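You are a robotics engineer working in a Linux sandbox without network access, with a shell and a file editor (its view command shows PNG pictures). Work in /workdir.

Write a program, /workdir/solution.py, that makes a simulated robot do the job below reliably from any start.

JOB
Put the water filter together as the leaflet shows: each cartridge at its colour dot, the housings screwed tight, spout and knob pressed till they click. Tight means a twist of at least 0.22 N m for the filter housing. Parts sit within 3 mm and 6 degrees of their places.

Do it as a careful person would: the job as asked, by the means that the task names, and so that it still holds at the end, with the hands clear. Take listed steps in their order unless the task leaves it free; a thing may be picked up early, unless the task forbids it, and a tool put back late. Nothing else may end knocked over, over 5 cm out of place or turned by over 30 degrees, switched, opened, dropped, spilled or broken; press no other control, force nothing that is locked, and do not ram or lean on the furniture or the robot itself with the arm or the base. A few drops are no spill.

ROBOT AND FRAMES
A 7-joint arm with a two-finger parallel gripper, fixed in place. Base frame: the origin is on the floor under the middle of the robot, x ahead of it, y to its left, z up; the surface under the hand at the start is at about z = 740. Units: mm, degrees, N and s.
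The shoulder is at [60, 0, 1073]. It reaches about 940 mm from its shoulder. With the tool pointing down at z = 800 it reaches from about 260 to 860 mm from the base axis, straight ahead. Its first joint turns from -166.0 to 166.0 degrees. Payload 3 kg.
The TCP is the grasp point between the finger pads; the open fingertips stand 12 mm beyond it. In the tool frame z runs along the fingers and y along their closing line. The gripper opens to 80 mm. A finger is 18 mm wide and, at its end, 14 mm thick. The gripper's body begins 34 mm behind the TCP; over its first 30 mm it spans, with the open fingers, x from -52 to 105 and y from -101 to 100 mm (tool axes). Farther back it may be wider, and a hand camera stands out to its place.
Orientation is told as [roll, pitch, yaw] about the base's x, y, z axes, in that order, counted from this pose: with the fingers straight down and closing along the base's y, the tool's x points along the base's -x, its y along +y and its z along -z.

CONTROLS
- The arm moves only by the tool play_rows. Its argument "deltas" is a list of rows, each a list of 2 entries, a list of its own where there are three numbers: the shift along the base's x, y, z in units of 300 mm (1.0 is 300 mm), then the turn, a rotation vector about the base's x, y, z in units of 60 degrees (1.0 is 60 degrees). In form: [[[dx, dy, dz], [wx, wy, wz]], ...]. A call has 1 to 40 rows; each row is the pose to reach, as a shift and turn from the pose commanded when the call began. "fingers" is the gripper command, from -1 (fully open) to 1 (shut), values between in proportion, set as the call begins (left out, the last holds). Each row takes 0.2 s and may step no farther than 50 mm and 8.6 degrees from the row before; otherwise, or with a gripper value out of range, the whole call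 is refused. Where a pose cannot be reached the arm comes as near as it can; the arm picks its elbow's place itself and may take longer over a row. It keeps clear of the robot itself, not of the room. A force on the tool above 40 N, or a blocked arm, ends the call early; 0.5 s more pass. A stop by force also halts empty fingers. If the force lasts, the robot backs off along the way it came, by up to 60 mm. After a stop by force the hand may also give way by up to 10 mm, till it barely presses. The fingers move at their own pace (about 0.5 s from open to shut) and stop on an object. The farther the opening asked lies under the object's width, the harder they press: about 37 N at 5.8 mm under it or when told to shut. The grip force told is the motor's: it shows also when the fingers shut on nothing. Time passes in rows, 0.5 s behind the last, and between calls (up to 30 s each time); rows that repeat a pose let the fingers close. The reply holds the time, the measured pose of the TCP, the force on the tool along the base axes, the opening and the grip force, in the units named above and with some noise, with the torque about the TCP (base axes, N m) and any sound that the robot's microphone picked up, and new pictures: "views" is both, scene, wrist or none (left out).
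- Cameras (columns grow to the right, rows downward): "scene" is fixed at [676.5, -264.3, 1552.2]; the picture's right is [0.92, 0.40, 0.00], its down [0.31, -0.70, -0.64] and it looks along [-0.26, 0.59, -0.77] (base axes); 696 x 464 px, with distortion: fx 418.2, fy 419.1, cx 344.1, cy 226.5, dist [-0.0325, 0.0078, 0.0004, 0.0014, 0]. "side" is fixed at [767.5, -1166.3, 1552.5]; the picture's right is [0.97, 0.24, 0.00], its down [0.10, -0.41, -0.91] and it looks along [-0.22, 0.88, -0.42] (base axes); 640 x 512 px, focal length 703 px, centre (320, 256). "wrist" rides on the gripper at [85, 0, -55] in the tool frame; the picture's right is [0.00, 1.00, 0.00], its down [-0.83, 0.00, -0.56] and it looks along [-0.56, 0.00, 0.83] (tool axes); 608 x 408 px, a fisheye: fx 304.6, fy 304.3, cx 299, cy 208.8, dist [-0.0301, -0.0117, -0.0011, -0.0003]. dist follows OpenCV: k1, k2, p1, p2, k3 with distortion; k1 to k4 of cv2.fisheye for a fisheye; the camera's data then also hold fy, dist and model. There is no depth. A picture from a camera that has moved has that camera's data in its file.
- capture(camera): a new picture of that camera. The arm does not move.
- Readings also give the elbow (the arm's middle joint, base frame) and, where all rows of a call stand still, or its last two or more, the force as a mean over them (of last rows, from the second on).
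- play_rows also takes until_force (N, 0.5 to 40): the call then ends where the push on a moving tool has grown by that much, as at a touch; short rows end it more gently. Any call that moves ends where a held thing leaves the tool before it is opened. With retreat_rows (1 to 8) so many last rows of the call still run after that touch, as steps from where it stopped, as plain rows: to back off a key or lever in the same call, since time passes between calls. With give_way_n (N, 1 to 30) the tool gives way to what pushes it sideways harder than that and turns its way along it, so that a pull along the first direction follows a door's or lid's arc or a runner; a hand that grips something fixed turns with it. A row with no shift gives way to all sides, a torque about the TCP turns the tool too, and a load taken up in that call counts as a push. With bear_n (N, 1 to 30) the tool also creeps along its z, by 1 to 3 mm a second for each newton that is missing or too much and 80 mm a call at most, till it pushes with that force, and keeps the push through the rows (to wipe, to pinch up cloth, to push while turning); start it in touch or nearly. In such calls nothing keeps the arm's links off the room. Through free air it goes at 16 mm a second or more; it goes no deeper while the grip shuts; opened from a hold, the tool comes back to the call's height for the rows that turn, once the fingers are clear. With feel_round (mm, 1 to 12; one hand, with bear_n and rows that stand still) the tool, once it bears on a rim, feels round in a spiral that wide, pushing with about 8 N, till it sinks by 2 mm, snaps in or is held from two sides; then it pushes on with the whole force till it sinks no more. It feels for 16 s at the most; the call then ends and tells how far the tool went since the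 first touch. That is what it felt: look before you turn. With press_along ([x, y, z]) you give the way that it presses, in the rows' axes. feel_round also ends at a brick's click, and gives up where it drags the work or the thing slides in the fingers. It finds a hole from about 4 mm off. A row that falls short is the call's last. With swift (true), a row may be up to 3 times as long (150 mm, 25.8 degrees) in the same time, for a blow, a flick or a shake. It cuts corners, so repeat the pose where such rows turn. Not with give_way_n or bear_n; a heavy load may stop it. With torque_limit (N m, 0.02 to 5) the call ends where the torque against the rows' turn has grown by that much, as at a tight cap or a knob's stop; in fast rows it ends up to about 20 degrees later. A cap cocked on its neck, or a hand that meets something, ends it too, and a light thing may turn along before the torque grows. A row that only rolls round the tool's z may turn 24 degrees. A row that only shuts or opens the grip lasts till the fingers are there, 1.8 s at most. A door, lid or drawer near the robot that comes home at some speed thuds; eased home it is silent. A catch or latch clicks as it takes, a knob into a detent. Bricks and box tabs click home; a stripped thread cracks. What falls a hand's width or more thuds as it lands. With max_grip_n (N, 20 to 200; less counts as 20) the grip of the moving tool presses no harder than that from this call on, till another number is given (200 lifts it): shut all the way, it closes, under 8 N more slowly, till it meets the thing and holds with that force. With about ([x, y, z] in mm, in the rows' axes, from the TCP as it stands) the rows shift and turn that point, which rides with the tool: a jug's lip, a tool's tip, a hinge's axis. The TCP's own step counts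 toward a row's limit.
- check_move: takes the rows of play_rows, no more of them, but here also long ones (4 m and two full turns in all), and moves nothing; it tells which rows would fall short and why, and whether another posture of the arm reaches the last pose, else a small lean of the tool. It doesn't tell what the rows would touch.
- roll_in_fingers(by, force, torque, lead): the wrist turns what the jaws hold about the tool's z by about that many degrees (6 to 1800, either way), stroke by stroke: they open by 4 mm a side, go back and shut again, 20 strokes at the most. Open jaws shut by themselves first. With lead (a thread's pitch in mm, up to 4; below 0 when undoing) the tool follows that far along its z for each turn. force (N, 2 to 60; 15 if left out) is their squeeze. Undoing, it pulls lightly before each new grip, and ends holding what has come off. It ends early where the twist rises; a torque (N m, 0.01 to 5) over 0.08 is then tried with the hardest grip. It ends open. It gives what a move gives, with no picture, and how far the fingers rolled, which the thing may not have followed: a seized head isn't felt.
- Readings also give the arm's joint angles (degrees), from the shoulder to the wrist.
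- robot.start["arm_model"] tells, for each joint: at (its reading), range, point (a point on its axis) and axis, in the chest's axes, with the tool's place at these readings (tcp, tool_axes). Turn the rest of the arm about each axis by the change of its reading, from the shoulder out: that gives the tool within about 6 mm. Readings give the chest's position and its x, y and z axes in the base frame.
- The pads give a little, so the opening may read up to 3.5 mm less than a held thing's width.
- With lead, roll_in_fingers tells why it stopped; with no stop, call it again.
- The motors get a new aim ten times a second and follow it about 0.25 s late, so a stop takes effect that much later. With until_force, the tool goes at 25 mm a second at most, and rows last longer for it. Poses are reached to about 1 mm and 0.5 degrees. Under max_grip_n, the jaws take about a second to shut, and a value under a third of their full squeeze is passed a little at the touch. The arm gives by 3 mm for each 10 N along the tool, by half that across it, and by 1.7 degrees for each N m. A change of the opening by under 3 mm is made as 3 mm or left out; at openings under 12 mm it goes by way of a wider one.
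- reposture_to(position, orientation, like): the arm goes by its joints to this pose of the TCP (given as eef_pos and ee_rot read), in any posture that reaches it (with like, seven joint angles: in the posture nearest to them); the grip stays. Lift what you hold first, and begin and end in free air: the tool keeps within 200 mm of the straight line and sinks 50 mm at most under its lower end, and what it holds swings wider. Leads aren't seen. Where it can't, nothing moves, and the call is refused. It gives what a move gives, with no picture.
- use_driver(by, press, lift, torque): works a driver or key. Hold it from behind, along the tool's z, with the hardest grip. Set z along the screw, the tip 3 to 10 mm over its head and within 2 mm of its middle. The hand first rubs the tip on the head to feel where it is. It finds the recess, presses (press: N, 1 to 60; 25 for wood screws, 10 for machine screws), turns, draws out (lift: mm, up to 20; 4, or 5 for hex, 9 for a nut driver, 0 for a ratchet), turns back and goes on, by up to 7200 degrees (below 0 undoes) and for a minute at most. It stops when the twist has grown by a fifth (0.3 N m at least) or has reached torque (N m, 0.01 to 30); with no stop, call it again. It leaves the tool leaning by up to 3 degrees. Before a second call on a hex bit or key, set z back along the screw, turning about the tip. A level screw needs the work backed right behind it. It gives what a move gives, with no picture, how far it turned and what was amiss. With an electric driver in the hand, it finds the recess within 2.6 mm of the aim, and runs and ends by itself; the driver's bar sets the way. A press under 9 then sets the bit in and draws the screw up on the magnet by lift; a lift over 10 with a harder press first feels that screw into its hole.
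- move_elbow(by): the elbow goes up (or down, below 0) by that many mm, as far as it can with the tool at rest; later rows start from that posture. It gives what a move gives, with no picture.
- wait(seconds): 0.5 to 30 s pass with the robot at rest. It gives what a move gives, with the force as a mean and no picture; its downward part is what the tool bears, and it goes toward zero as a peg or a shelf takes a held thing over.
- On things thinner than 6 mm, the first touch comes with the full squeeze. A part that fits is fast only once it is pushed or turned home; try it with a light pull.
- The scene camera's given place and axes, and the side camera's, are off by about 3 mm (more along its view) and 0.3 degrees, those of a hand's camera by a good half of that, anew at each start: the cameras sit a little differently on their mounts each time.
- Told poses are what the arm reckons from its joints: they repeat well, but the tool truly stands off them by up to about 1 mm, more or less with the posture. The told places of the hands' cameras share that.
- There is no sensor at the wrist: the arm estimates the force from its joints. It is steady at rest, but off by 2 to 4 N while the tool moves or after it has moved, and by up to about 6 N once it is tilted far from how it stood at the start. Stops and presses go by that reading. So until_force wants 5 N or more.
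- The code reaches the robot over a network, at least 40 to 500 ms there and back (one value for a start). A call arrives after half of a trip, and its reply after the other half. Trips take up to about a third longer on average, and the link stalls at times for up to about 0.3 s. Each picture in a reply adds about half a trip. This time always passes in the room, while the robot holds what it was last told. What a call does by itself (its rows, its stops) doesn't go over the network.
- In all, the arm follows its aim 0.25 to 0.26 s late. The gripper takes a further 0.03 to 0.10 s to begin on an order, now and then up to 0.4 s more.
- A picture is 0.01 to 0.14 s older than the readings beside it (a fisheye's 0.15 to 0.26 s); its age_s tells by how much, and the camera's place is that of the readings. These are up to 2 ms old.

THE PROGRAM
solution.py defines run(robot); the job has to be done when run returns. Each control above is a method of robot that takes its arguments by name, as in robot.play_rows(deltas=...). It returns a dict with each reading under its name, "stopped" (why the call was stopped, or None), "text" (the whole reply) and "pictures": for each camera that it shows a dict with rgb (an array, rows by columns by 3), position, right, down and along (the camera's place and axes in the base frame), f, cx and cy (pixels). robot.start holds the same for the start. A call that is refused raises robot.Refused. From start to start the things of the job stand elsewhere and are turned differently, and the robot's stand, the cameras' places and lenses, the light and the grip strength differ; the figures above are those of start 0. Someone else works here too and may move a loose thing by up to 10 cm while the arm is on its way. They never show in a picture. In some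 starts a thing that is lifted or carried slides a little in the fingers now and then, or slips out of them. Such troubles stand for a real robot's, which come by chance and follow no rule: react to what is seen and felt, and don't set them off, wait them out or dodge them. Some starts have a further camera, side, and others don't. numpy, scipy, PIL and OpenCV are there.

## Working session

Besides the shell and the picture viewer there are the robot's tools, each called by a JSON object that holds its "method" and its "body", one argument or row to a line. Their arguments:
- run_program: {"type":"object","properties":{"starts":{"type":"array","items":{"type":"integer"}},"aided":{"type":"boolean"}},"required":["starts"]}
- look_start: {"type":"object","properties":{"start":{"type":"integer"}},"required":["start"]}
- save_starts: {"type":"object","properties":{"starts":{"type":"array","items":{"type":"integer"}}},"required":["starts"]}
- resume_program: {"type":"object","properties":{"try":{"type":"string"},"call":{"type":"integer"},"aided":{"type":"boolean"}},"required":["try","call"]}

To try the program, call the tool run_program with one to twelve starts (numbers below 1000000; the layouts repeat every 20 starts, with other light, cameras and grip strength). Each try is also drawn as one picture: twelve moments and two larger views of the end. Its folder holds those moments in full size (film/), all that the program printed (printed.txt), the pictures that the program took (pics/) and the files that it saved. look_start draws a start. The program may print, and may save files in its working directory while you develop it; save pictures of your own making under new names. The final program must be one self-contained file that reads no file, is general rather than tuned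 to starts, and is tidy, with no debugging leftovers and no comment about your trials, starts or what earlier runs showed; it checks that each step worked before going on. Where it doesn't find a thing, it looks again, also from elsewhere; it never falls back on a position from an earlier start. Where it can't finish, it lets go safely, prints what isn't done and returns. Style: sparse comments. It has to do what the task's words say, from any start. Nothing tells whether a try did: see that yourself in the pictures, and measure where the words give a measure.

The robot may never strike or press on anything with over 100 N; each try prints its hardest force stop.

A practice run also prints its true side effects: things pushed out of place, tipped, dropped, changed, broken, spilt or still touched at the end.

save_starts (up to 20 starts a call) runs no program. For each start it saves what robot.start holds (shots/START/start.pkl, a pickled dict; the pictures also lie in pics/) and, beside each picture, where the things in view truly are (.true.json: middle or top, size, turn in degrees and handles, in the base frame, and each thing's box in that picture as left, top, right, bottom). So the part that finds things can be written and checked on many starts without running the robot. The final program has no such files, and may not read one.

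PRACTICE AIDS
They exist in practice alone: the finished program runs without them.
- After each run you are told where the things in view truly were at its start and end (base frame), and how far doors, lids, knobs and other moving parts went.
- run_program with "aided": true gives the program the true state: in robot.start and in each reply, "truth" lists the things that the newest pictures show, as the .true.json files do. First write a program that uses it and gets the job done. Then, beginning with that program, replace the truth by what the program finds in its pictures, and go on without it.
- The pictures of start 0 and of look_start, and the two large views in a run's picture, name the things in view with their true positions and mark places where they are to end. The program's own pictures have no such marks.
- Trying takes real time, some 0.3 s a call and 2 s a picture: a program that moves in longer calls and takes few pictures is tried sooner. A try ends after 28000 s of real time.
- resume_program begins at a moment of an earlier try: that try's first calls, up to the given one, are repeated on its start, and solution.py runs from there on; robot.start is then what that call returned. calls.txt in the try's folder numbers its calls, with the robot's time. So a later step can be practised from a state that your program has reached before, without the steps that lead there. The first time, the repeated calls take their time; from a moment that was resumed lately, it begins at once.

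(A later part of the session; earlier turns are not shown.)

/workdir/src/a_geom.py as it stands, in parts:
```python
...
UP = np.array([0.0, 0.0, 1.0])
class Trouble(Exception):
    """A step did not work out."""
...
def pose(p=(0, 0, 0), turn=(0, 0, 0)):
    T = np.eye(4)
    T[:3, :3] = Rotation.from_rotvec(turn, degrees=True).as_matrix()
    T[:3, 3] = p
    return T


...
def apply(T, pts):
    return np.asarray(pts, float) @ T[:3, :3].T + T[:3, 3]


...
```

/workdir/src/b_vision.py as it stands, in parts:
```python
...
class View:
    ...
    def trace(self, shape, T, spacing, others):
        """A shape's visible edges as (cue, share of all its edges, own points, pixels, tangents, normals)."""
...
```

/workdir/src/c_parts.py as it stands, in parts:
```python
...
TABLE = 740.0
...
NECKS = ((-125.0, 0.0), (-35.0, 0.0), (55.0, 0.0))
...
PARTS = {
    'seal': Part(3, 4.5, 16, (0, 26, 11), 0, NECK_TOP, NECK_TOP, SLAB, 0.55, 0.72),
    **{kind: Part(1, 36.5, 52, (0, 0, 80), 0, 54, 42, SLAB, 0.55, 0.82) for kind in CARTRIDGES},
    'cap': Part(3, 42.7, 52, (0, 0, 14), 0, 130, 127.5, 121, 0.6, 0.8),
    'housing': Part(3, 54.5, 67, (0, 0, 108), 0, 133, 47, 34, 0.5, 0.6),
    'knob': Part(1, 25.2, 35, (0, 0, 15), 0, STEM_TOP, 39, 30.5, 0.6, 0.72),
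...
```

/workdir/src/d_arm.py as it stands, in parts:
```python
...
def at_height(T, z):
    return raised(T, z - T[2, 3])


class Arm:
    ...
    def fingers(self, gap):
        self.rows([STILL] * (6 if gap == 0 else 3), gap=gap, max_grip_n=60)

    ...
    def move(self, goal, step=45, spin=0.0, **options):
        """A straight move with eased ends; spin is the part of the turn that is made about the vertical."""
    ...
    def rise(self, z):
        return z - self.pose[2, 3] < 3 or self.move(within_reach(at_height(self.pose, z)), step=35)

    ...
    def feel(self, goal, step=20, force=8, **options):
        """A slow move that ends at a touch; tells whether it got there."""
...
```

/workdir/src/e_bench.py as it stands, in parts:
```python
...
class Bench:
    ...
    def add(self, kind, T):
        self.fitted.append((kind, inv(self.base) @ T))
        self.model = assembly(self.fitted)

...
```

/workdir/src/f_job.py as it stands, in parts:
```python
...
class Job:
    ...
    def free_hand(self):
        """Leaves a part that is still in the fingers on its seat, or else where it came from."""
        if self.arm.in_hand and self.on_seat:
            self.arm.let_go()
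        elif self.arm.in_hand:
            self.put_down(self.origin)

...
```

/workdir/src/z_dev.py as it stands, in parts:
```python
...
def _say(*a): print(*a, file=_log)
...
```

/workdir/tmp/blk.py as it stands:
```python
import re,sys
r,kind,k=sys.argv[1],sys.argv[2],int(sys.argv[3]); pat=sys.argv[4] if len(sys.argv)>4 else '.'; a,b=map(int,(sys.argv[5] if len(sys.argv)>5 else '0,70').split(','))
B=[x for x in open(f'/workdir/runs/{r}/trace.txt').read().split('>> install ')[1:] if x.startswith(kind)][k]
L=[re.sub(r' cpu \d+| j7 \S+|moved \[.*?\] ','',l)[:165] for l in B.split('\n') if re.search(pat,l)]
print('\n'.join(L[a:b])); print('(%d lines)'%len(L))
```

{"method": "run_program", "body": {
  "starts": [16,14],
  "aided": true
}}

```text
start 16: the program ran to its end; ended at 1481 s after 707 calls; force stops 0; side effects: none; picture: runs/029_start16/film.png
truly, at the start (base frame, mm): water filter base middle [439.0, 393.0, 767.0], turned -43.0 degrees; housing seal middle [143.0, 491.0, 754.0], turned 41.0 degrees; sediment cartridge middle [200.0, 706.0, 794.0], turned 41.0 degrees; cartridge cap middle [135.0, 571.0, 750.0], turned 41.0 degrees; housing seal middle [213.0, 551.0, 754.0], turned 41.0 degrees; carbon cartridge middle [61.0, 585.0, 794.0], turned 41.0 degrees; cartridge cap middle [204.0, 631.0, 750.0], turned 41.0 degrees; housing seal middle [282.0, 612.0, 754.0], turned 41.0 degrees; mineral cartridge middle [131.0, 646.0, 794.0], turned 41.0 degrees; cartridge cap middle [256.0, 677.0, 750.0], turned 41.0 degrees; spout trim ring middle [583.0, 39.0, 750.0], turned 45.0 degrees; filter housing middle [527.0, 114.0, 805.0], turned 45.0 degrees; filter housing middle [592.0, 179.0, 805.0], turned 45.0 degrees; filter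 housing middle [657.0, 244.0, 805.0], turned 45.0 degrees; swivel spout middle [719.0, 167.0, 828.0], turned -45.0 degrees; valve knob middle [629.0, 85.0, 753.0], turned 45.0 degrees
truly, at the end (base frame, mm): water filter base middle [438.0, 393.0, 767.0], turned -43.0 degrees; housing seal middle [342.0, 474.0, 772.0], turned -6.0 degrees; sediment cartridge middle [343.0, 474.0, 820.0], turned 17.0 degrees; cartridge cap middle [343.0, 474.0, 868.0], turned -105.0 degrees; housing seal middle [408.0, 412.0, 772.0], turned -19.0 degrees; carbon cartridge middle [408.0, 412.0, 820.0], turned 57.0 degrees; cartridge cap middle [408.0, 412.0, 867.0], turned -13.0 degrees; housing seal middle [474.0, 350.0, 772.0], turned -67.0 degrees; mineral cartridge middle [473.0, 350.0, 820.0], turned -43.0 degrees; cartridge cap middle [473.0, 350.0, 867.0], turned 38.0 degrees; spout trim ring middle [545.0, 309.0, 776.0], turned -178.0 degrees; filter housing middle [342.0, 473.0, 835.0], turned 86.0 degrees; filter housing middle [407.0, 411.0, 835.0], turned 110.0 degrees; filter housing middle [473.0, 349.0, 835.0], turned 58.0 degrees; swivel spout middle [529.0, 291.0, 858.0], turned -42.0 degrees; valve knob middle [518.0, 269.0, 780.0], turned 141.0 degrees
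The water filter is put together.
cpu 56 looks 96

start 14: the program ran to its end; ended at 1572 s after 709 calls; force stops 0; side effects: none; picture: runs/029_start14/film.png
truly, at the start (base frame, mm): water filter base middle [489.0, 442.0, 767.0], turned -37.0 degrees; housing seal middle [191.0, 521.0, 754.0], turned 45.0 degrees; sediment cartridge middle [235.0, 739.0, 794.0], turned 45.0 degrees; cartridge cap middle [178.0, 600.0, 750.0], turned 45.0 degrees; housing seal middle [257.0, 585.0, 754.0], turned 45.0 degrees; carbon cartridge middle [103.0, 610.0, 794.0], turned 45.0 degrees; cartridge cap middle [243.0, 664.0, 750.0], turned 45.0 degrees; housing seal middle [322.0, 650.0, 754.0], turned 45.0 degrees; mineral cartridge middle [169.0, 674.0, 794.0], turned 45.0 degrees; cartridge cap middle [292.0, 713.0, 750.0], turned 45.0 degrees; spout trim ring middle [619.0, 74.0, 750.0], turned 45.0 degrees; filter housing middle [562.0, 149.0, 805.0], turned 45.0 degrees; filter housing middle [627.0, 214.0, 805.0], turned 45.0 degrees; filter housing middle [692.0, 279.0, 805.0], turned 45.0 degrees; swivel spout middle [754.0, 202.0, 828.0], turned -45.0 degrees; valve knob middle [665.0, 120.0, 753.0], turned 45.0 degrees
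truly, at the end (base frame, mm): water filter base middle [489.0, 439.0, 767.0], turned -37.0 degrees; housing seal middle [383.0, 507.0, 772.0], turned -15.0 degrees; sediment cartridge middle [384.0, 508.0, 820.0], turned 16.0 degrees; cartridge cap middle [385.0, 507.0, 867.0], turned -22.0 degrees; housing seal middle [457.0, 454.0, 772.0], turned -61.0 degrees; carbon cartridge middle [457.0, 454.0, 820.0], turned -28.0 degrees; cartridge cap middle [457.0, 454.0, 867.0], turned -8.0 degrees; housing seal middle [528.0, 399.0, 772.0], turned -65.0 degrees; mineral cartridge middle [529.0, 400.0, 820.0], turned -28.0 degrees; cartridge cap middle [528.0, 400.0, 867.0], turned 43.0 degrees; spout trim ring middle [603.0, 368.0, 776.0], turned -172.0 degrees; filter housing middle [384.0, 507.0, 835.0], turned 84.0 degrees; filter housing middle [456.0, 454.0, 835.0], turned 27.0 degrees; filter housing middle [528.0, 400.0, 835.0], turned 64.0 degrees; swivel spout middle [590.0, 349.0, 858.0], turned -37.0 degrees; valve knob middle [582.0, 325.0, 780.0], turned 147.0 degrees
The water filter is put together.
cpu 53 looks 96
```

```bash
cd /workdir && ls runs | tail -3 && grep -c . runs/029_start16/trace.txt && grep -n "trouble\|rearrange\|>> scan" runs/029_start16/trace.txt runs/029_start14/trace.txt; python tmp/blk.py 029_start16 knob 0 '>>|fit|FOUND|SEAT|HEARD|STOP' 0,70
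```

```text
028_start6
029_start14
029_start16
1264
runs/029_start16/trace.txt:39:>> scan housing tray cpu 16
runs/029_start16/trace.txt:76:>> scan cartridge tray cpu 24
runs/029_start14/trace.txt:38:>> scan housing tray cpu 16
runs/029_start14/trace.txt:71:>> scan cartridge tray cpu 23
>> pick knob
>> take knob
   fit knob [628.7 85.1 744.0|0.0 0.0 0] sup 1.00 err [-0.3, 0.1, 0.5] tilt 0
   fit trim ring [582.8 39.2 744.0|0.0 0.0 0] sup 0.75 err [-0.2, 0.2, 0.0] tilt 0
   fit spout [736.1 185.4 746.0|0.0 0.0 -137] sup 0.44 err [0.5, 1.8, 0.0] tilt 0
   fit knob [628.5 85.3 744.0|0.0 0.0 0] sup 0.97 err [-0.5, 0.3, 0.5] tilt 0
>> lift
>> insert knob (143.1, -26.65)
>> bring knob (143.1, -26.65)
>> carry
   fit knob [517.1 271.0 985.2|0.3 -0.2 112] sup 0.81 err [-0.8, -0.0, -0.3] tilt 0
   fit base [431.7 388.1 740.0|0.0 0.0 -44] sup 0.75 err [-0.9, 0.9, 0.0] tilt 0
   fit knob [516.9 270.7 817.0|-0.0 -0.1 112] sup 0.88 err [-1.1, 0.7, 0.5] tilt 0
   fit base [431.6 387.8 740.0|0.0 0.0 -44] sup 0.69 err [-0.9, 0.6, 0.0] tilt 0
>> fasten knob (143.1, -26.65)
>> push_down knob (143.1, -26.65)
624 1316.3 7 {'bear_': 22}  [516.4, 269.7, 801.6] [-0.1, 0.2, 116.3] F [-8.0, -2.7, 21.8] M 0.2 gap 2.8 0.6 HEARD snap
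>> inspect knob (143.1, -26.65)
   fit knob [517.0 269.6 769.4|-0.2 -0.3 -134] sup 0.94 err [-1.0, 0.6, -1.1] tilt 0
   SEAT knob [-0.2 0.3 -1.1|0.3 0.1 -0]
(20 lines)
```

View /workdir/runs/029_start16/film.png

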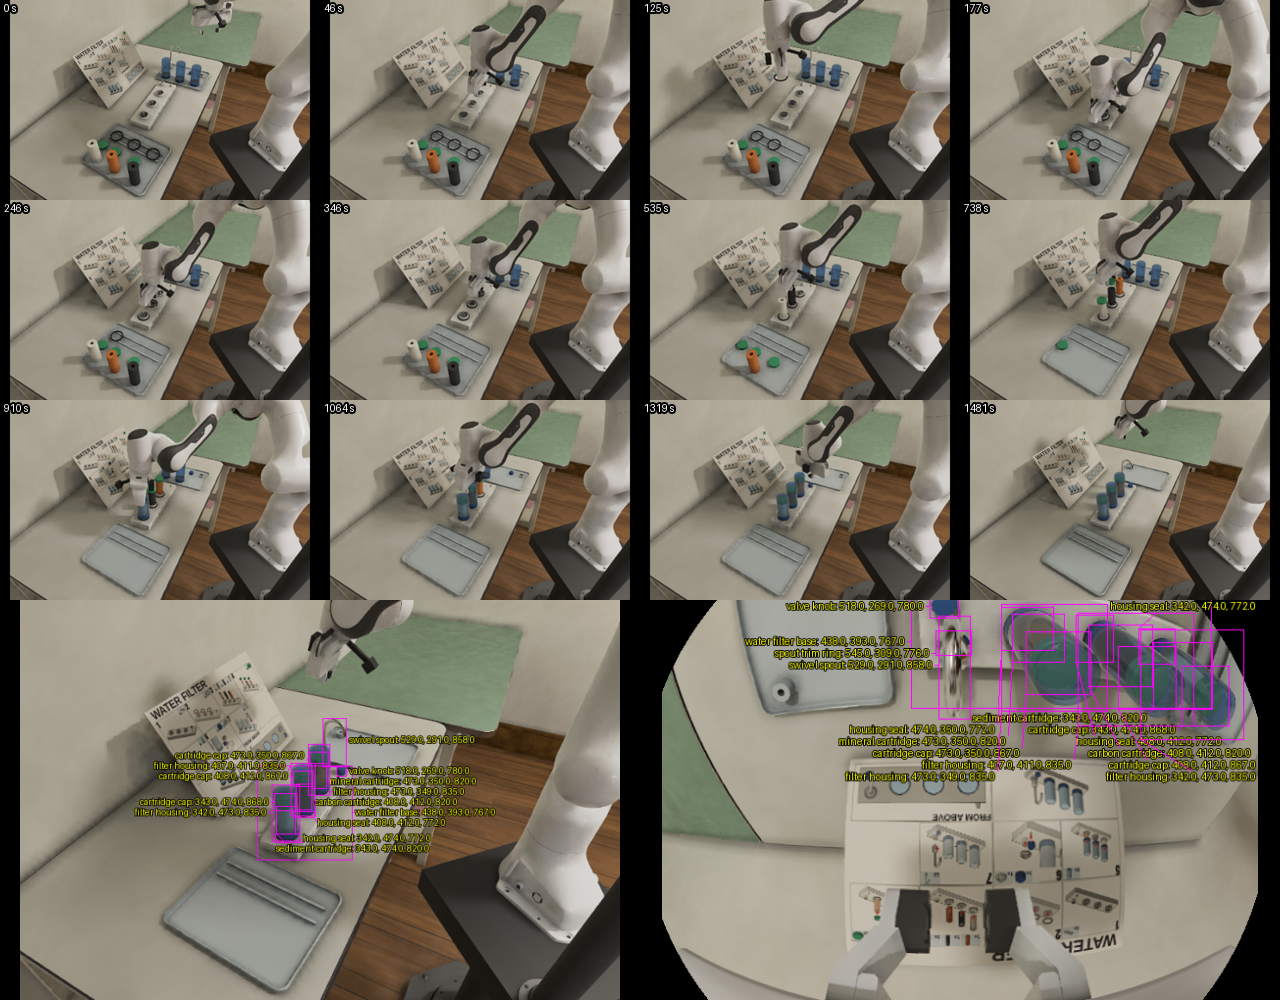

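```bash
cd /workdir && cat > tmp/sup.py <<'E'
import sys,re,collections,numpy as np
D=collections.defaultdict(list)
for r in sys.argv[1:]:
    ctx=''
    for l in open(r+'/trace.txt'):
        if l.startswith('>>'): 
            c=l.split()[1]
            if c not in('carry','lift'): ctx=c
        m=re.match(r'\s+fit (.*?) \[.*sup (\S+)( err \[(.*?)\])?',l)
        if m:
            e=np.array(m.group(4).split(','),float) if m.group(4) else None
            D[ctx,m.group(1)].append((float(m.group(2)),np.hypot(*e[:2]) if e is not None else np.nan))
for k,v in sorted(D.items()):
    v=np.array(v); print(k,len(v),'sup min %.2f p10 %.2f med %.2f'%(v[:,0].min(),np.percentile(v[:,0],10),np.median(v[:,0])),'err med %.1f max %.1f'%(np.nanmedian(v[:,1]),np.nanmax(v[:,1])) if np.isfinite(v[:,1]).any() else '')
E
python tmp/sup.py runs/029_* runs/028_start6 2>/dev/null; sed -n 1,45p runs/029_start14/trace.txt | cut -c1-170 | grep -v "^[0-9]* [0-9.]* [0-9]* "
```

```text
('bring', 'base') 84 sup min 0.69 p10 0.82 med 0.92 err med 0.9 max 2.4
('bring', 'cap') 18 sup min 0.86 p10 0.88 med 0.93 err med 1.7 max 2.3
('bring', 'carbon cartridge') 9 sup min 0.71 p10 0.72 med 0.81 err med 0.9 max 1.7
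('bring', 'housing') 9 sup min 0.67 p10 0.68 med 0.73 err med 1.1 max 1.6
('bring', 'knob') 9 sup min 0.64 p10 0.69 med 0.81 err med 2.1 max 3.1
('bring', 'mineral cartridge') 9 sup min 0.62 p10 0.64 med 0.93 err med 0.8 max 1.5
('bring', 'seal') 24 sup min 0.54 p10 0.58 med 0.75 err med 1.2 max 1.9
('bring', 'sediment cartridge') 9 sup min 0.72 p10 0.76 med 0.81 err med 0.7 max 1.2
('bring', 'spout') 18 sup min 0.38 p10 0.40 med 0.53 err med 2.4 max 47.0
('bring', 'trim ring') 12 sup min 0.31 p10 0.36 med 0.47 err med 4.5 max 12.4
('calibrate', 'base') 3 sup min 0.17 p10 0.20 med 0.31 err med 321.7 max 323.7
('calibrate', 'cartridge tray') 3 sup min 0.36 p10 0.37 med 0.42 
('calibrate', 'housing tray') 6 sup min 0.30 p10 0.30 med 0.40 
('calibrate', 'leaflet') 3 sup min 0.51 p10 0.54 med 0.68 
('find_base', 'base') 3 sup min 0.86 p10 0.87 med 0.89 err med 1.2 max 3.2
('inspect', 'cap') 9 sup min 0.97 p10 0.98 med 0.99 err med 1.1 max 1.5
('inspect', 'carbon cartridge') 3 sup min 0.75 p10 0.76 med 0.78 err med 1.5 max 1.7
('inspect', 'housing') 9 sup min 0.77 p10 0.79 med 0.84 err med 1.0 max 2.1
('inspect', 'knob') 3 sup min 0.74 p10 0.77 med 0.90 err med 1.0 max 1.2
('inspect', 'mineral cartridge') 3 sup min 0.77 p10 0.78 med 0.81 err med 1.0 max 1.0
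('inspect', 'seal') 9 sup min 0.56 p10 0.61 med 0.67 err med 1.3 max 1.8
('inspect', 'sediment cartridge') 3 sup min 0.71 p10 0.71 med 0.72 err med 0.8 max 0.9
('inspect', 'spout') 3 sup min 0.48 p10 0.49 med 0.53 err med 1.2 max 3.2
('inspect', 'trim ring') 3 sup min 0.74 p10 0.74 med 0.75 err med 0.8 max 0.9
('regrip', 'housing') 27 sup min 0.67 p10 0.71 med 0.77 err med 1.0 max 1.6
('scan', 'base') 3 sup min 0.41 p10 0.42 med 0.48 err med 320.8 max 324.0
('scan', 'cap') 9 sup min 0.88 p10 0.91 med 0.99 err med 0.9 max 1.5
('scan', 'carbon cartridge') 19 sup min 0.18 p10 0.22 med 0.35 err med 222.5 max 385.5
('scan', 'cartridge tray') 3 sup min 0.48 p10 0.49 med 0.51 
('scan', 'housing') 10 sup min 0.66 p10 0.70 med 0.76 err med 0.8 max 2.2
('scan', 'housing tray') 8 sup min 0.23 p10 0.23 med 0.27 
('scan', 'knob') 12 sup min 0.00 p10 0.00 med 0.30 err med 42.2 max 274.4
('scan', 'mineral cartridge') 3 sup min 0.98 p10 0.98 med 1.00 err med 0.6 max 1.4
('scan', 'seal') 11 sup min 0.35 p10 0.42 med 0.90 err med 0.8 max 69.7
('scan', 'sediment cartridge') 17 sup min 0.35 p10 0.41 med 0.52 err med 122.7 max 221.7
('scan', 'spout') 4 sup min 0.47 p10 0.53 med 0.67 err med 1.1 max 2.1
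('scan', 'trim ring') 38 sup min 0.00 p10 0.00 med 0.38 err med 207.7 max 391.5
('take', 'cap') 78 sup min 0.62 p10 0.75 med 0.90 err med 1.1 max 6.3
('take', 'carbon cartridge') 12 sup min 0.87 p10 0.88 med 0.95 err med 0.7 max 1.3
('take', 'housing') 24 sup min 0.67 p10 0.72 med 0.77 err med 1.0 max 2.6
('take', 'knob') 20 sup min 0.56 p10 0.61 med 0.95 err med 0.9 max 2.3
('take', 'mineral cartridge') 21 sup min 0.88 p10 0.89 med 0.95 err med 0.9 max 1.7
('take', 'seal') 27 sup min 0.81 p10 0.87 med 0.91 err med 0.9 max 1.6
('take', 'sediment cartridge') 12 sup min 0.75 p10 0.75 med 0.88 err med 1.0 max 1.5
('take', 'spout') 15 sup min 0.44 p10 0.50 med 0.62 err med 1.0 max 2.3
('take', 'trim ring') 16 sup min 0.38 p10 0.42 med 0.69 err med 0.9 max 4.8
2 LOOK 0 [369.7, 442.4, 1074.9] [0.0, 20.0, 54.9]
4 LOOK 1 [581.3, 139.5, 1075.4] [-0.1, 19.8, 15.1]
6 LOOK 2 [549.9, -227.8, 1074.2] [0.2, 20.1, -25.0]
>> find_base cpu 2
8 LOOK 3 [435.8, 442.6, 1075.4] [0.0, 20.1, 49.6]
>> calibrate cpu 4
10 LOOK 4 [468.4, 447.1, 1000.1] [-0.1, 0.0, 143.1]
12 LOOK 5 [443.5, 414.3, 999.8] [-0.1, 0.1, 53.0]
14 LOOK 6 [467.6, 446.7, 1000.0] [0.1, 0.0, -36.6]
16 LOOK 7 [467.3, 446.8, 875.1] [0.1, 0.0, -37.2]
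18 LOOK 8 [443.4, 414.5, 875.2] [-0.2, 0.1, 53.2]
20 LOOK 9 [467.8, 446.7, 874.5] [0.1, 0.1, 143.1]
>> scan housing tray cpu 16
23 LOOK 10 [683.4, 186.7, 1075.1] [-0.1, 19.8, 16.8]
25 LOOK 11 [652.5, 204.7, 1075.3] [0.3, 20.0, 106.6]
```

```bash
cd /workdir && for r in 029_start16 029_start14 028_start6; do echo == $r; python tmp/blk.py $r spout 0 '>>|fit|SEAT|HEARD|STOP' 0,40;  python tmp/blk.py $r trim 0 '>>|fit|SEAT|HEARD|STOP' 0,40; done | cut -c1-130
```

```text
== 029_start16
>> pick spout
>> take spout
   fit spout [735.6 184.5 746.0|0.0 0.0 -136] sup 0.45 err [-0.1, 0.9, 0.0] tilt 0
   fit spout [735.0 184.3 746.0|0.0 0.0 -136] sup 0.58 err [-0.6, 0.7, 0.0] tilt 0
>> lift
>> insert spout (135.1, 20.25)
>> bring spout (135.1, 20.25)
>> carry
   fit spout [544.4 310.6 923.6|0.1 -0.1 -133] sup 0.54 err [-0.4, 1.1, -1.4] tilt 0
   fit spout [544.7 311.2 920.4|1.9 1.5 -133] sup 0.54 err [-0.0, 1.8, -4.6] tilt 0
   fit spout [573.6 340.0 937.4|-11.9 -12.2 -133] sup 0.41 err [28.9, 30.5, 12.4] tilt 0
   fit spout [545.6 312.0 922.8|-2.5 -3.0 -133] sup 0.51 err [0.9, 2.5, -2.2] tilt 0
   fit spout [545.0 311.5 921.7|-0.0 -0.7 -133] sup 0.59 err [0.3, 2.1, -3.3] tilt 0
   fit spout [569.7 349.2 923.7|-9.1 -15.3 -133] sup 0.48 err [25.0, 39.8, -1.3] tilt 0
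   fit spout [556.4 341.5 922.1|-2.0 -10.2 -133] sup 0.39 err [11.6, 32.0, -2.9] tilt 0
   fit base [431.6 387.9 740.0|0.0 0.0 -43] sup 0.78 err [-1.0, 0.7, 0.0] tilt 0
   fit spout [543.3 310.0 827.5|-0.3 -0.2 -133] sup 0.60 err [-0.4, 0.5, -0.5] tilt 0
   fit spout [571.4 337.7 836.4|-9.9 -9.8 -133] sup 0.38 err [27.7, 28.2, 8.4] tilt 0
   fit spout [558.1 323.6 832.1|-5.2 -4.8 -133] sup 0.46 err [14.4, 14.1, 4.1] tilt 0
   fit spout [541.8 308.8 828.3|2.7 2.3 -133] sup 0.55 err [-1.9, -0.7, 0.3] tilt 0
   fit spout [558.5 325.7 831.3|-6.5 -6.9 -133] sup 0.52 err [14.8, 16.3, 3.3] tilt 0
   fit spout [575.7 342.4 815.4|-14.1 -14.1 -133] sup 0.46 err [31.9, 32.9, -12.6] tilt 0
   fit spout [573.8 337.0 812.1|-13.2 -12.0 -133] sup 0.47 err [30.0, 27.6, -15.9] tilt 0
   fit base [431.3 387.1 740.0|0.0 0.0 -43] sup 0.78 err [-1.3, -0.0, 0.0] tilt 0
>> fasten spout (135.1, 20.25)
702 1474.2 7 {'bear_': 26}  [543.1, 307.1, 913.3] [0.4, -15.3, 46.1] F [-7.0, -2.9, 25.1] M 0.07 gap 10.0 35.0 HEARD snap
>> inspect spout (135.1, 20.25)
   fit spout [545.5 311.5 773.0|0.3 0.1 -135] sup 0.48 err [0.7, 3.1, -3.0] tilt 0
   SEAT spout [-3.2 -0.2 -3.0|-0.3 0.1 -1]
>> withdraw
>> free_hand
(31 lines)
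>> pick trim ring
>> take trim ring
   fit trim ring [578.9 36.5 744.0|0.0 0.0 0] sup 0.38 err [-4.1, -2.5, 0.0] tilt 0
   fit trim ring [582.3 39.1 743.9|0.0 0.0 0] sup 0.75 err [-0.7, 0.1, -0.1] tilt 0
>> lift
>> insert trim ring (135.1, 20.25)
>> bring trim ring (135.1, 20.25)
>> carry
   fit trim ring [543.1 309.7 985.9|0.0 -0.3 -179] sup 0.55 err [0.1, 0.7, -0.1] tilt 0
   fit trim ring [529.4 312.5 976.4|19.4 -16.0 -178] sup 0.36 err [-11.6, 1.9, -10.2] tilt 0
   fit trim ring [528.6 312.6 976.1|20.8 -14.6 -178] sup 0.37 err [-12.2, 2.0, -10.5] tilt 0
   fit trim ring [530.8 312.6 976.9|17.8 -15.9 -178] sup 0.36 err [-10.4, 1.9, -9.6] tilt 0
   fit trim ring [529.7 312.2 976.6|20.1 -11.8 -178] sup 0.37 err [-11.2, 1.9, -9.9] tilt 0
   fit trim ring [528.6 312.0 976.1|21.4 -11.6 -178] sup 0.38 err [-12.2, 1.8, -10.4] tilt 0
   fit trim ring [534.8 312.9 978.4|14.2 -15.5 -179] sup 0.31 err [-6.8, 2.3, -8.1] tilt 0
   fit base [431.8 388.0 740.0|0.0 0.0 -43] sup 0.85 err [-0.8, 0.8, 0.0] tilt 0
   fit trim ring [544.2 309.9 826.7|-0.5 -0.0 -178] sup 0.64 err [-0.9, -0.1, -0.3] tilt 0
   fit base [432.2 387.2 740.0|0.0 0.0 -43] sup 0.93 err [-0.3, 0.0, 0.0] tilt 0
>> fasten trim ring (135.1, 20.25)
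>> push_down trim ring (135.1, 20.25)
>> inspect trim ring (135.1, 20.25)
   fit trim ring [544.5 309.6 769.8|-0.1 -0.1 -133] sup 0.76 err [-0.5, 0.6, -0.2] tilt 0
   SEAT trim ring [0.1 -0.1 -0.2|0.1 -0.0 0]
(23 lines)
== 029_start14
>> pick spout
>> take spout
   fit spout [772.6 219.7 746.0|0.0 0.0 -135] sup 0.59 err [2.0, 1.1, 0.0] tilt 0
   fit spout [771.7 218.8 746.0|0.0 0.0 -135] sup 0.64 err [1.1, 0.2, 0.0] tilt 0
>> lift
>> insert spout (135.1, 20.25)
>> bring spout (135.1, 20.25)
>> carry
   fit spout [605.7 367.1 926.1|-0.2 -0.1 -128] sup 0.70 err [0.3, -0.4, 0.1] tilt 0
   fit base [484.5 433.5 740.0|0.0 0.0 -37] sup 0.87 err [0.3, 0.9, 0.0] tilt 0
   fit spout [605.5 368.7 827.2|-0.2 -0.2 -127] sup 0.68 err [1.4, -0.1, 0.2] tilt 0
   fit base [484.3 432.9 740.0|0.0 0.0 -37] sup 0.84 err [0.1, 0.3, 0.0] tilt 0
>> fasten spout (135.1, 20.25)
704 1564.4 7 {'bear_': 18}  [603.5, 366.6, 912.9] [-0.1, -14.6, 53.9] F [-6.0, -4.0, 17.9] M -0.08 gap 10.0 40.4 HEARD snap
>> inspect spout (135.1, 20.25)
   fit spout [605.1 368.4 775.2|0.2 0.1 -127] sup 0.62 err [0.9, 0.6, -0.8] tilt 0
   SEAT spout [-0.9 0.2 -0.8|-0.2 0.1 -0]
>> withdraw
>> free_hand
(19 lines)
>> pick trim ring
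>> take trim ring
   fit trim ring [616.6 71.8 744.0|0.0 0.0 0] sup 0.43 err [-2.4, -2.2, 0.0] tilt 0
   fit trim ring [619.4 73.7 744.0|0.0 0.0 0] sup 0.83 err [0.4, -0.3, 0.0] tilt 0
>> lift
>> insert trim ring (135.1, 20.25)
>> bring trim ring (135.1, 20.25)
>> carry
   fit trim ring [606.8 366.7 985.2|-0.2 -0.1 -173] sup 0.65 err [1.8, -0.4, 0.2] tilt 0
   fit base [484.0 432.9 740.0|0.0 0.0 -37] sup 0.85 err [-0.2, 0.3, 0.0] tilt 0
   fit trim ring [604.3 368.3 827.1|-0.1 -0.3 -172] sup 0.68 err [1.3, -0.8, 0.1] tilt 0
   fit base [484.9 432.4 740.0|0.0 0.0 -37] sup 0.93 err [0.7, -0.2, 0.0] tilt 0
>> fasten trim ring (135.1, 20.25)
>> push_down trim ring (135.1, 20.25)
>> inspect trim ring (135.1, 20.25)
   fit trim ring [603.7 367.5 769.3|0.2 -0.1 -127] sup 0.75 err [0.8, -0.5, -0.7] tilt 0
   SEAT trim ring [1.0 -1.1 -0.7|-0.1 0.2 0]
(17 lines)
== 028_start6
>> pick spout
>> take spout
   fit spout [500.9 -439.5 746.0|0.0 0.0 -180] sup 0.63 err [1.4, 0.5, 0.0] tilt 0
   fit spout [499.7 -439.3 746.0|0.0 0.0 -180] sup 0.63 err [0.2, 0.7, 0.0] tilt 0
>> lift
>> insert spout (135.1, 20.25)
>> bring spout (135.1, 20.25)
>> carry
   fit spout [470.8 -217.2 924.4|-0.2 0.2 -179] sup 0.62 err [-0.7, 0.4, -0.6] tilt 0
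   fit base [448.6 -81.3 740.0|0.0 0.0 -89] sup 0.82 err [-0.4, 0.9, 0.0] tilt 0
   fit spout [471.7 -216.6 828.1|-0.5 0.0 -179] sup 0.68 err [-0.8, 1.0, 0.1] tilt 0
   fit base [447.9 -81.2 740.0|0.0 0.0 -89] sup 0.78 err [-1.1, 0.9, 0.0] tilt 0
>> fasten spout (135.1, 20.25)
710 1523.9 7 {'bear_': 22}  [470.5, -216.6, 913.4] [-0.3, -14.7, 1.3] F [-8.1, 5.3, 19.3] M 0.05 gap 10.1 33.1 HEARD snap
>> inspect spout (135.1, 20.25)
   fit spout [472.7 -216.6 776.5|0.6 0.2 -178] sup 0.53 err [1.2, 0.0, 0.5] tilt 0
   SEAT spout [-2.3 0.6 0.5|-0.6 -0.2 1]
>> withdraw
>> free_hand
(19 lines)
>> pick trim ring
>> take trim ring
   fit trim ring [286.5 -436.0 744.0|0.0 0.0 0] sup 0.42 err [-3.5, -1.0, 0.0] tilt 0
   fit trim ring [289.5 -434.3 744.1|0.0 0.0 0] sup 0.80 err [-0.5, 0.7, 0.1] tilt 0
>> lift
>> insert trim ring (135.1, 20.25)
>> bring trim ring (135.1, 20.25)
>> carry
   fit trim ring [470.2 -215.6 984.8|-0.1 -0.2 135] sup 0.74 err [-0.8, 0.4, -0.2] tilt 0
   fit base [448.1 -81.5 740.0|0.0 0.0 -89] sup 0.85 err [0.1, 0.6, 0.0] tilt 0
   fit trim ring [470.5 -216.0 827.4|0.1 0.3 136] sup 0.73 err [-0.5, 1.0, 0.4] tilt 0
   fit base [447.6 -81.6 740.0|0.0 0.0 -89] sup 0.81 err [-0.4, 0.5, 0.0] tilt 0
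>> fasten trim ring (135.1, 20.25)
662 1430.9 7 {'bear_': 14}  [471.4, -216.5, 783.6] [-0.2, -8.4, 136.1] F [0.6, -0.3, 4.0] M 0.13 gap 34.9 32.8 STOP row 5: the for
>> push_down trim ring (135.1, 20.25)
>> inspect trim ring (135.1, 20.25)
   fit trim ring [471.4 -217.8 772.0|-0.2 1.1 -179] sup 0.74 err [0.4, -0.6, 2.0] tilt 0
   SEAT trim ring [-0.9 1.4 2.0|0.2 -1.1 0]
(18 lines)
```

```bash
cd /workdir && cat > src/z_test.py <<'E'

# ================================================================ practice harness
exec(open('/workdir/tmp/plan.py').read())
_bring, _done, _steps, _install = Job.bring, set(), Job.steps, Job.install
def _bring1(s, kind, xy):
    key = (kind.split()[-1], NECKS.index(xy) if xy in NECKS else 0)
    if key in PLAN and key not in _done:
        _done.add(key)
        how = PLAN[key]
        if callable(how):
            how(s)
        else:
            share, foot, turn = how
            here, there = s.arm.pose, apply(s.bench.base, (*xy, 0))
            goal = at_height(pose(share * (there - here[:3, 3])) @ here, TABLE + foot + PARTS[kind].grip[2])
            s.arm.rise(max(goal[2, 3], 1000)); s.arm.move(at_height(goal, s.arm.pose[2, 3])); s.arm.feel(goal @ pose(turn=turn))
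            s.arm.in_hand = None
            s.arm.fingers(80)
        _say('## TEST DROP', key)
        raise Trouble('practice drop')
    return _bring(s, kind, xy)
Job.bring = _bring1
Job.steps = lambda s: [(k, xy) for k, xy in _steps(s) if k.split()[-1] in STEPS]
def _install1(s, kind, xy):
    try: _install(s, kind, xy)
    except Trouble as t:
        print('GAVE UP', kind, t); s.free_hand()
Job.install = _install1
E
cat > mk.sh <<'E'
#!/bin/sh
cat src/a_geom.py src/b_vision.py src/c_parts.py src/d_arm.py src/e_bench.py src/f_job.py > solution.py
[ "$1" = final ] || cat src/z_dev.py >> solution.py
[ "$1" = test ] && cat src/z_test.py >> solution.py
python -m py_compile solution.py && wc -l solution.py
E
cat > tmp/plan.py <<'E'
STEPS = ('cartridge',)
PLAN = {('cartridge', 0): (0.2, 170, (0, 4, 0)), ('cartridge', 1): (0.45, 120, (0, 18, 0)), ('cartridge', 2): (0.0, 40, (0, -20, 0))}
E
python - <<'E'
s=open('/workdir/src/z_test.py').read().replace("exec(open('/workdir/tmp/plan.py').read())\n","")
open('/workdir/src/z_test.py','w').write(s)
s=open('/workdir/mk.sh').read().replace('cat src/z_test.py','cat tmp/plan.py src/z_test.py')
open('/workdir/mk.sh','w').write(s)
E
./mk.sh test
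```

```text
1368 solution.py
```

{"method": "run_program", "body": {
  "starts": [1,6],
  "aided": true
}}

```text
start 1: the program ran to its end; ended at 2625 s after 565 calls; force stops 0; side effects: none; picture: runs/030_start1/film.png
truly, at the start (base frame, mm): water filter base middle [472.0, -135.0, 767.0], turned -93.0 degrees; housing seal middle [367.0, 128.0, 754.0], turned -1.0 degrees; sediment cartridge middle [554.0, 248.0, 794.0], turned -1.0 degrees; cartridge cap middle [415.0, 193.0, 750.0], turned -1.0 degrees; housing seal middle [459.0, 126.0, 754.0], turned -1.0 degrees; carbon cartridge middle [370.0, 253.0, 794.0], turned -1.0 degrees; cartridge cap middle [507.0, 190.0, 750.0], turned -1.0 degrees; housing seal middle [551.0, 123.0, 754.0], turned -1.0 degrees; mineral cartridge middle [462.0, 251.0, 794.0], turned -1.0 degrees; cartridge cap middle [576.0, 189.0, 750.0], turned -1.0 degrees; spout trim ring middle [340.0, -485.0, 750.0], turned 0.0 degrees; filter housing middle [353.0, -392.0, 805.0], turned 0.0 degrees; filter housing middle [445.0, -392.0, 805.0], turned 0.0 degrees; filter housing middle [537.0, -392.0, 805.0], turned 0.0 degrees; swivel spout middle [526.0, -490.0, 828.0], turned -90.0 degrees; valve knob middle [405.0, -485.0, 753.0], turned 0.0 degrees
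truly, at the end (base frame, mm): water filter base middle [472.0, -135.0, 767.0], turned -93.0 degrees; housing seal middle [366.0, 128.0, 754.0], turned -2.0 degrees; sediment cartridge middle [626.0, 120.0, 766.0], turned 58.0 degrees; cartridge cap middle [387.0, 205.0, 750.0], turned -8.0 degrees; housing seal middle [459.0, 126.0, 754.0], turned -1.0 degrees; carbon cartridge middle [410.0, 154.0, 769.0], turned -16.0 degrees; cartridge cap middle [505.0, 190.0, 750.0], turned -1.0 degrees; housing seal middle [551.0, 123.0, 754.0], turned -1.0 degrees; mineral cartridge middle [431.0, 271.0, 762.0], turned 91.0 degrees; cartridge cap middle [570.0, 197.0, 750.0], turned 0.0 degrees; spout trim ring middle [340.0, -485.0, 750.0], turned 0.0 degrees; filter housing middle [353.0, -392.0, 805.0], turned 0.0 degrees; filter housing middle [445.0, -392.0, 805.0], turned 0.0 degrees; filter housing middle [537.0, -392.0, 805.0], turned 0.0 degrees; swivel spout middle [526.0, -490.0, 828.0], turned -90.0 degrees; valve knob middle [405.0, -485.0, 753.0], turned 0.0 degrees
Trying the sediment cartridge again: practice drop.
Trying the sediment cartridge again: there is no free place for the sediment cartridge.
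Trying the sediment cartridge again: there is no free place for the sediment cartridge.
Trying the sediment cartridge again: there is no free place for the sediment cartridge.
Trying the sediment cartridge again: there is no free place for the sediment cartridge.
Trying the sediment cartridge again: there is no free place for the sediment cartridge.
GAVE UP sediment cartridge the sediment cartridge could not be fitted
Trying the carbon cartridge again: practice drop.
Trying the carbon cartridge again: the hand has no room to take the carbon cartridge.
Trying the carbon cartridge again: the hand has no room to take the carbon cartridge.
Trying the carbon cartridge again: the hand has no room to take the carbon cartridge.
Trying the carbon cartridge again: the hand has no room to take the carbon cartridge.
Trying the carbon cartridge again: the hand has no room to take the carbon cartridge.
GAVE UP carbon cartridge the carbon cartridge could not be fitted
Trying the mineral cartridge again: practice drop.
Trying the mineral cartridge again: there is no free place for the mineral cartridge.
Trying the mineral cartridge again: there is no free place for the mineral cartridge.
Trying the mineral cartridge again: there is no free place for the mineral cartridge.
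Trying the mineral cartridge again: there is no free place for the mineral cartridge.
Trying the mineral cartridge again: there is no free place for the mineral cartridge.
GAVE UP mineral cartridge the mineral cartridge could not be fitted
The water filter is put together.
cpu 1206 looks 170

start 6: the program ran to its end; ended at 2105 s after 488 calls; force stops 0; side effects: none; picture: runs/030_start6/film.png
truly, at the start (base frame, mm): water filter base middle [457.0, -83.0, 767.0], turned -89.0 degrees; housing seal middle [301.0, 189.0, 754.0], turned -3.0 degrees; sediment cartridge middle [491.0, 304.0, 794.0], turned -3.0 degrees; cartridge cap middle [350.0, 253.0, 750.0], turned -3.0 degrees; housing seal middle [392.0, 184.0, 754.0], turned -3.0 degrees; carbon cartridge middle [307.0, 314.0, 794.0], turned -3.0 degrees; cartridge cap middle [442.0, 248.0, 750.0], turned -3.0 degrees; housing seal middle [484.0, 179.0, 754.0], turned -3.0 degrees; mineral cartridge middle [399.0, 309.0, 794.0], turned -3.0 degrees; cartridge cap middle [511.0, 244.0, 750.0], turned -3.0 degrees; spout trim ring middle [290.0, -435.0, 750.0], turned 0.0 degrees; filter housing middle [303.0, -342.0, 805.0], turned 0.0 degrees; filter housing middle [395.0, -342.0, 805.0], turned 0.0 degrees; filter housing middle [487.0, -342.0, 805.0], turned 0.0 degrees; swivel spout middle [476.0, -440.0, 828.0], turned -90.0 degrees; valve knob middle [355.0, -435.0, 753.0], turned 0.0 degrees
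truly, at the end (base frame, mm): water filter base middle [457.0, -83.0, 767.0], turned -89.0 degrees; housing seal middle [301.0, 189.0, 754.0], turned -3.0 degrees; sediment cartridge middle [389.0, 266.0, 763.0], turned 71.0 degrees; cartridge cap middle [316.0, 275.0, 750.0], turned -2.0 degrees; housing seal middle [393.0, 187.0, 754.0], turned -4.0 degrees; carbon cartridge middle [356.0, 202.0, 770.0], turned -33.0 degrees; cartridge cap middle [452.0, 228.0, 750.0], turned 18.0 degrees; housing seal middle [484.0, 180.0, 754.0], turned -3.0 degrees; mineral cartridge middle [451.0, -138.0, 820.0], turned -31.0 degrees; cartridge cap middle [511.0, 244.0, 750.0], turned -3.0 degrees; spout trim ring middle [290.0, -435.0, 750.0], turned 0.0 degrees; filter housing middle [303.0, -342.0, 805.0], turned 0.0 degrees; filter housing middle [395.0, -342.0, 805.0], turned 0.0 degrees; filter housing middle [487.0, -342.0, 805.0], turned 0.0 degrees; swivel spout middle [476.0, -440.0, 828.0], turned -90.0 degrees; valve knob middle [355.0, -435.0, 753.0], turned 0.0 degrees
Trying the sediment cartridge again: practice drop.
Trying the sediment cartridge again: the hand has no room to take the sediment cartridge.
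Trying the sediment cartridge again: the hand has no room to take the sediment cartridge.
Trying the sediment cartridge again: the hand has no room to take the sediment cartridge.
Trying the sediment cartridge again: the hand has no room to take the sediment cartridge.
Trying the sediment cartridge again: the hand has no room to take the sediment cartridge.
GAVE UP sediment cartridge the sediment cartridge could not be fitted
Trying the carbon cartridge again: practice drop.
Trying the carbon cartridge again: a move was refused (row 1 steps farther than a row can; nothing moved).
Trying the carbon cartridge again: a move was refused (row 1 steps farther than a row can; nothing moved).
Trying the carbon cartridge again: a move was refused (row 1 steps farther than a row can; nothing moved).
Trying the carbon cartridge again: a move was refused (row 1 steps farther than a row can; nothing moved).
Trying the carbon cartridge again: a move was refused (row 1 steps farther than a row can; nothing moved).
GAVE UP carbon cartridge the carbon cartridge could not be fitted
Trying the mineral cartridge again: practice drop.
The water filter is put together.
cpu 992 looks 158
```

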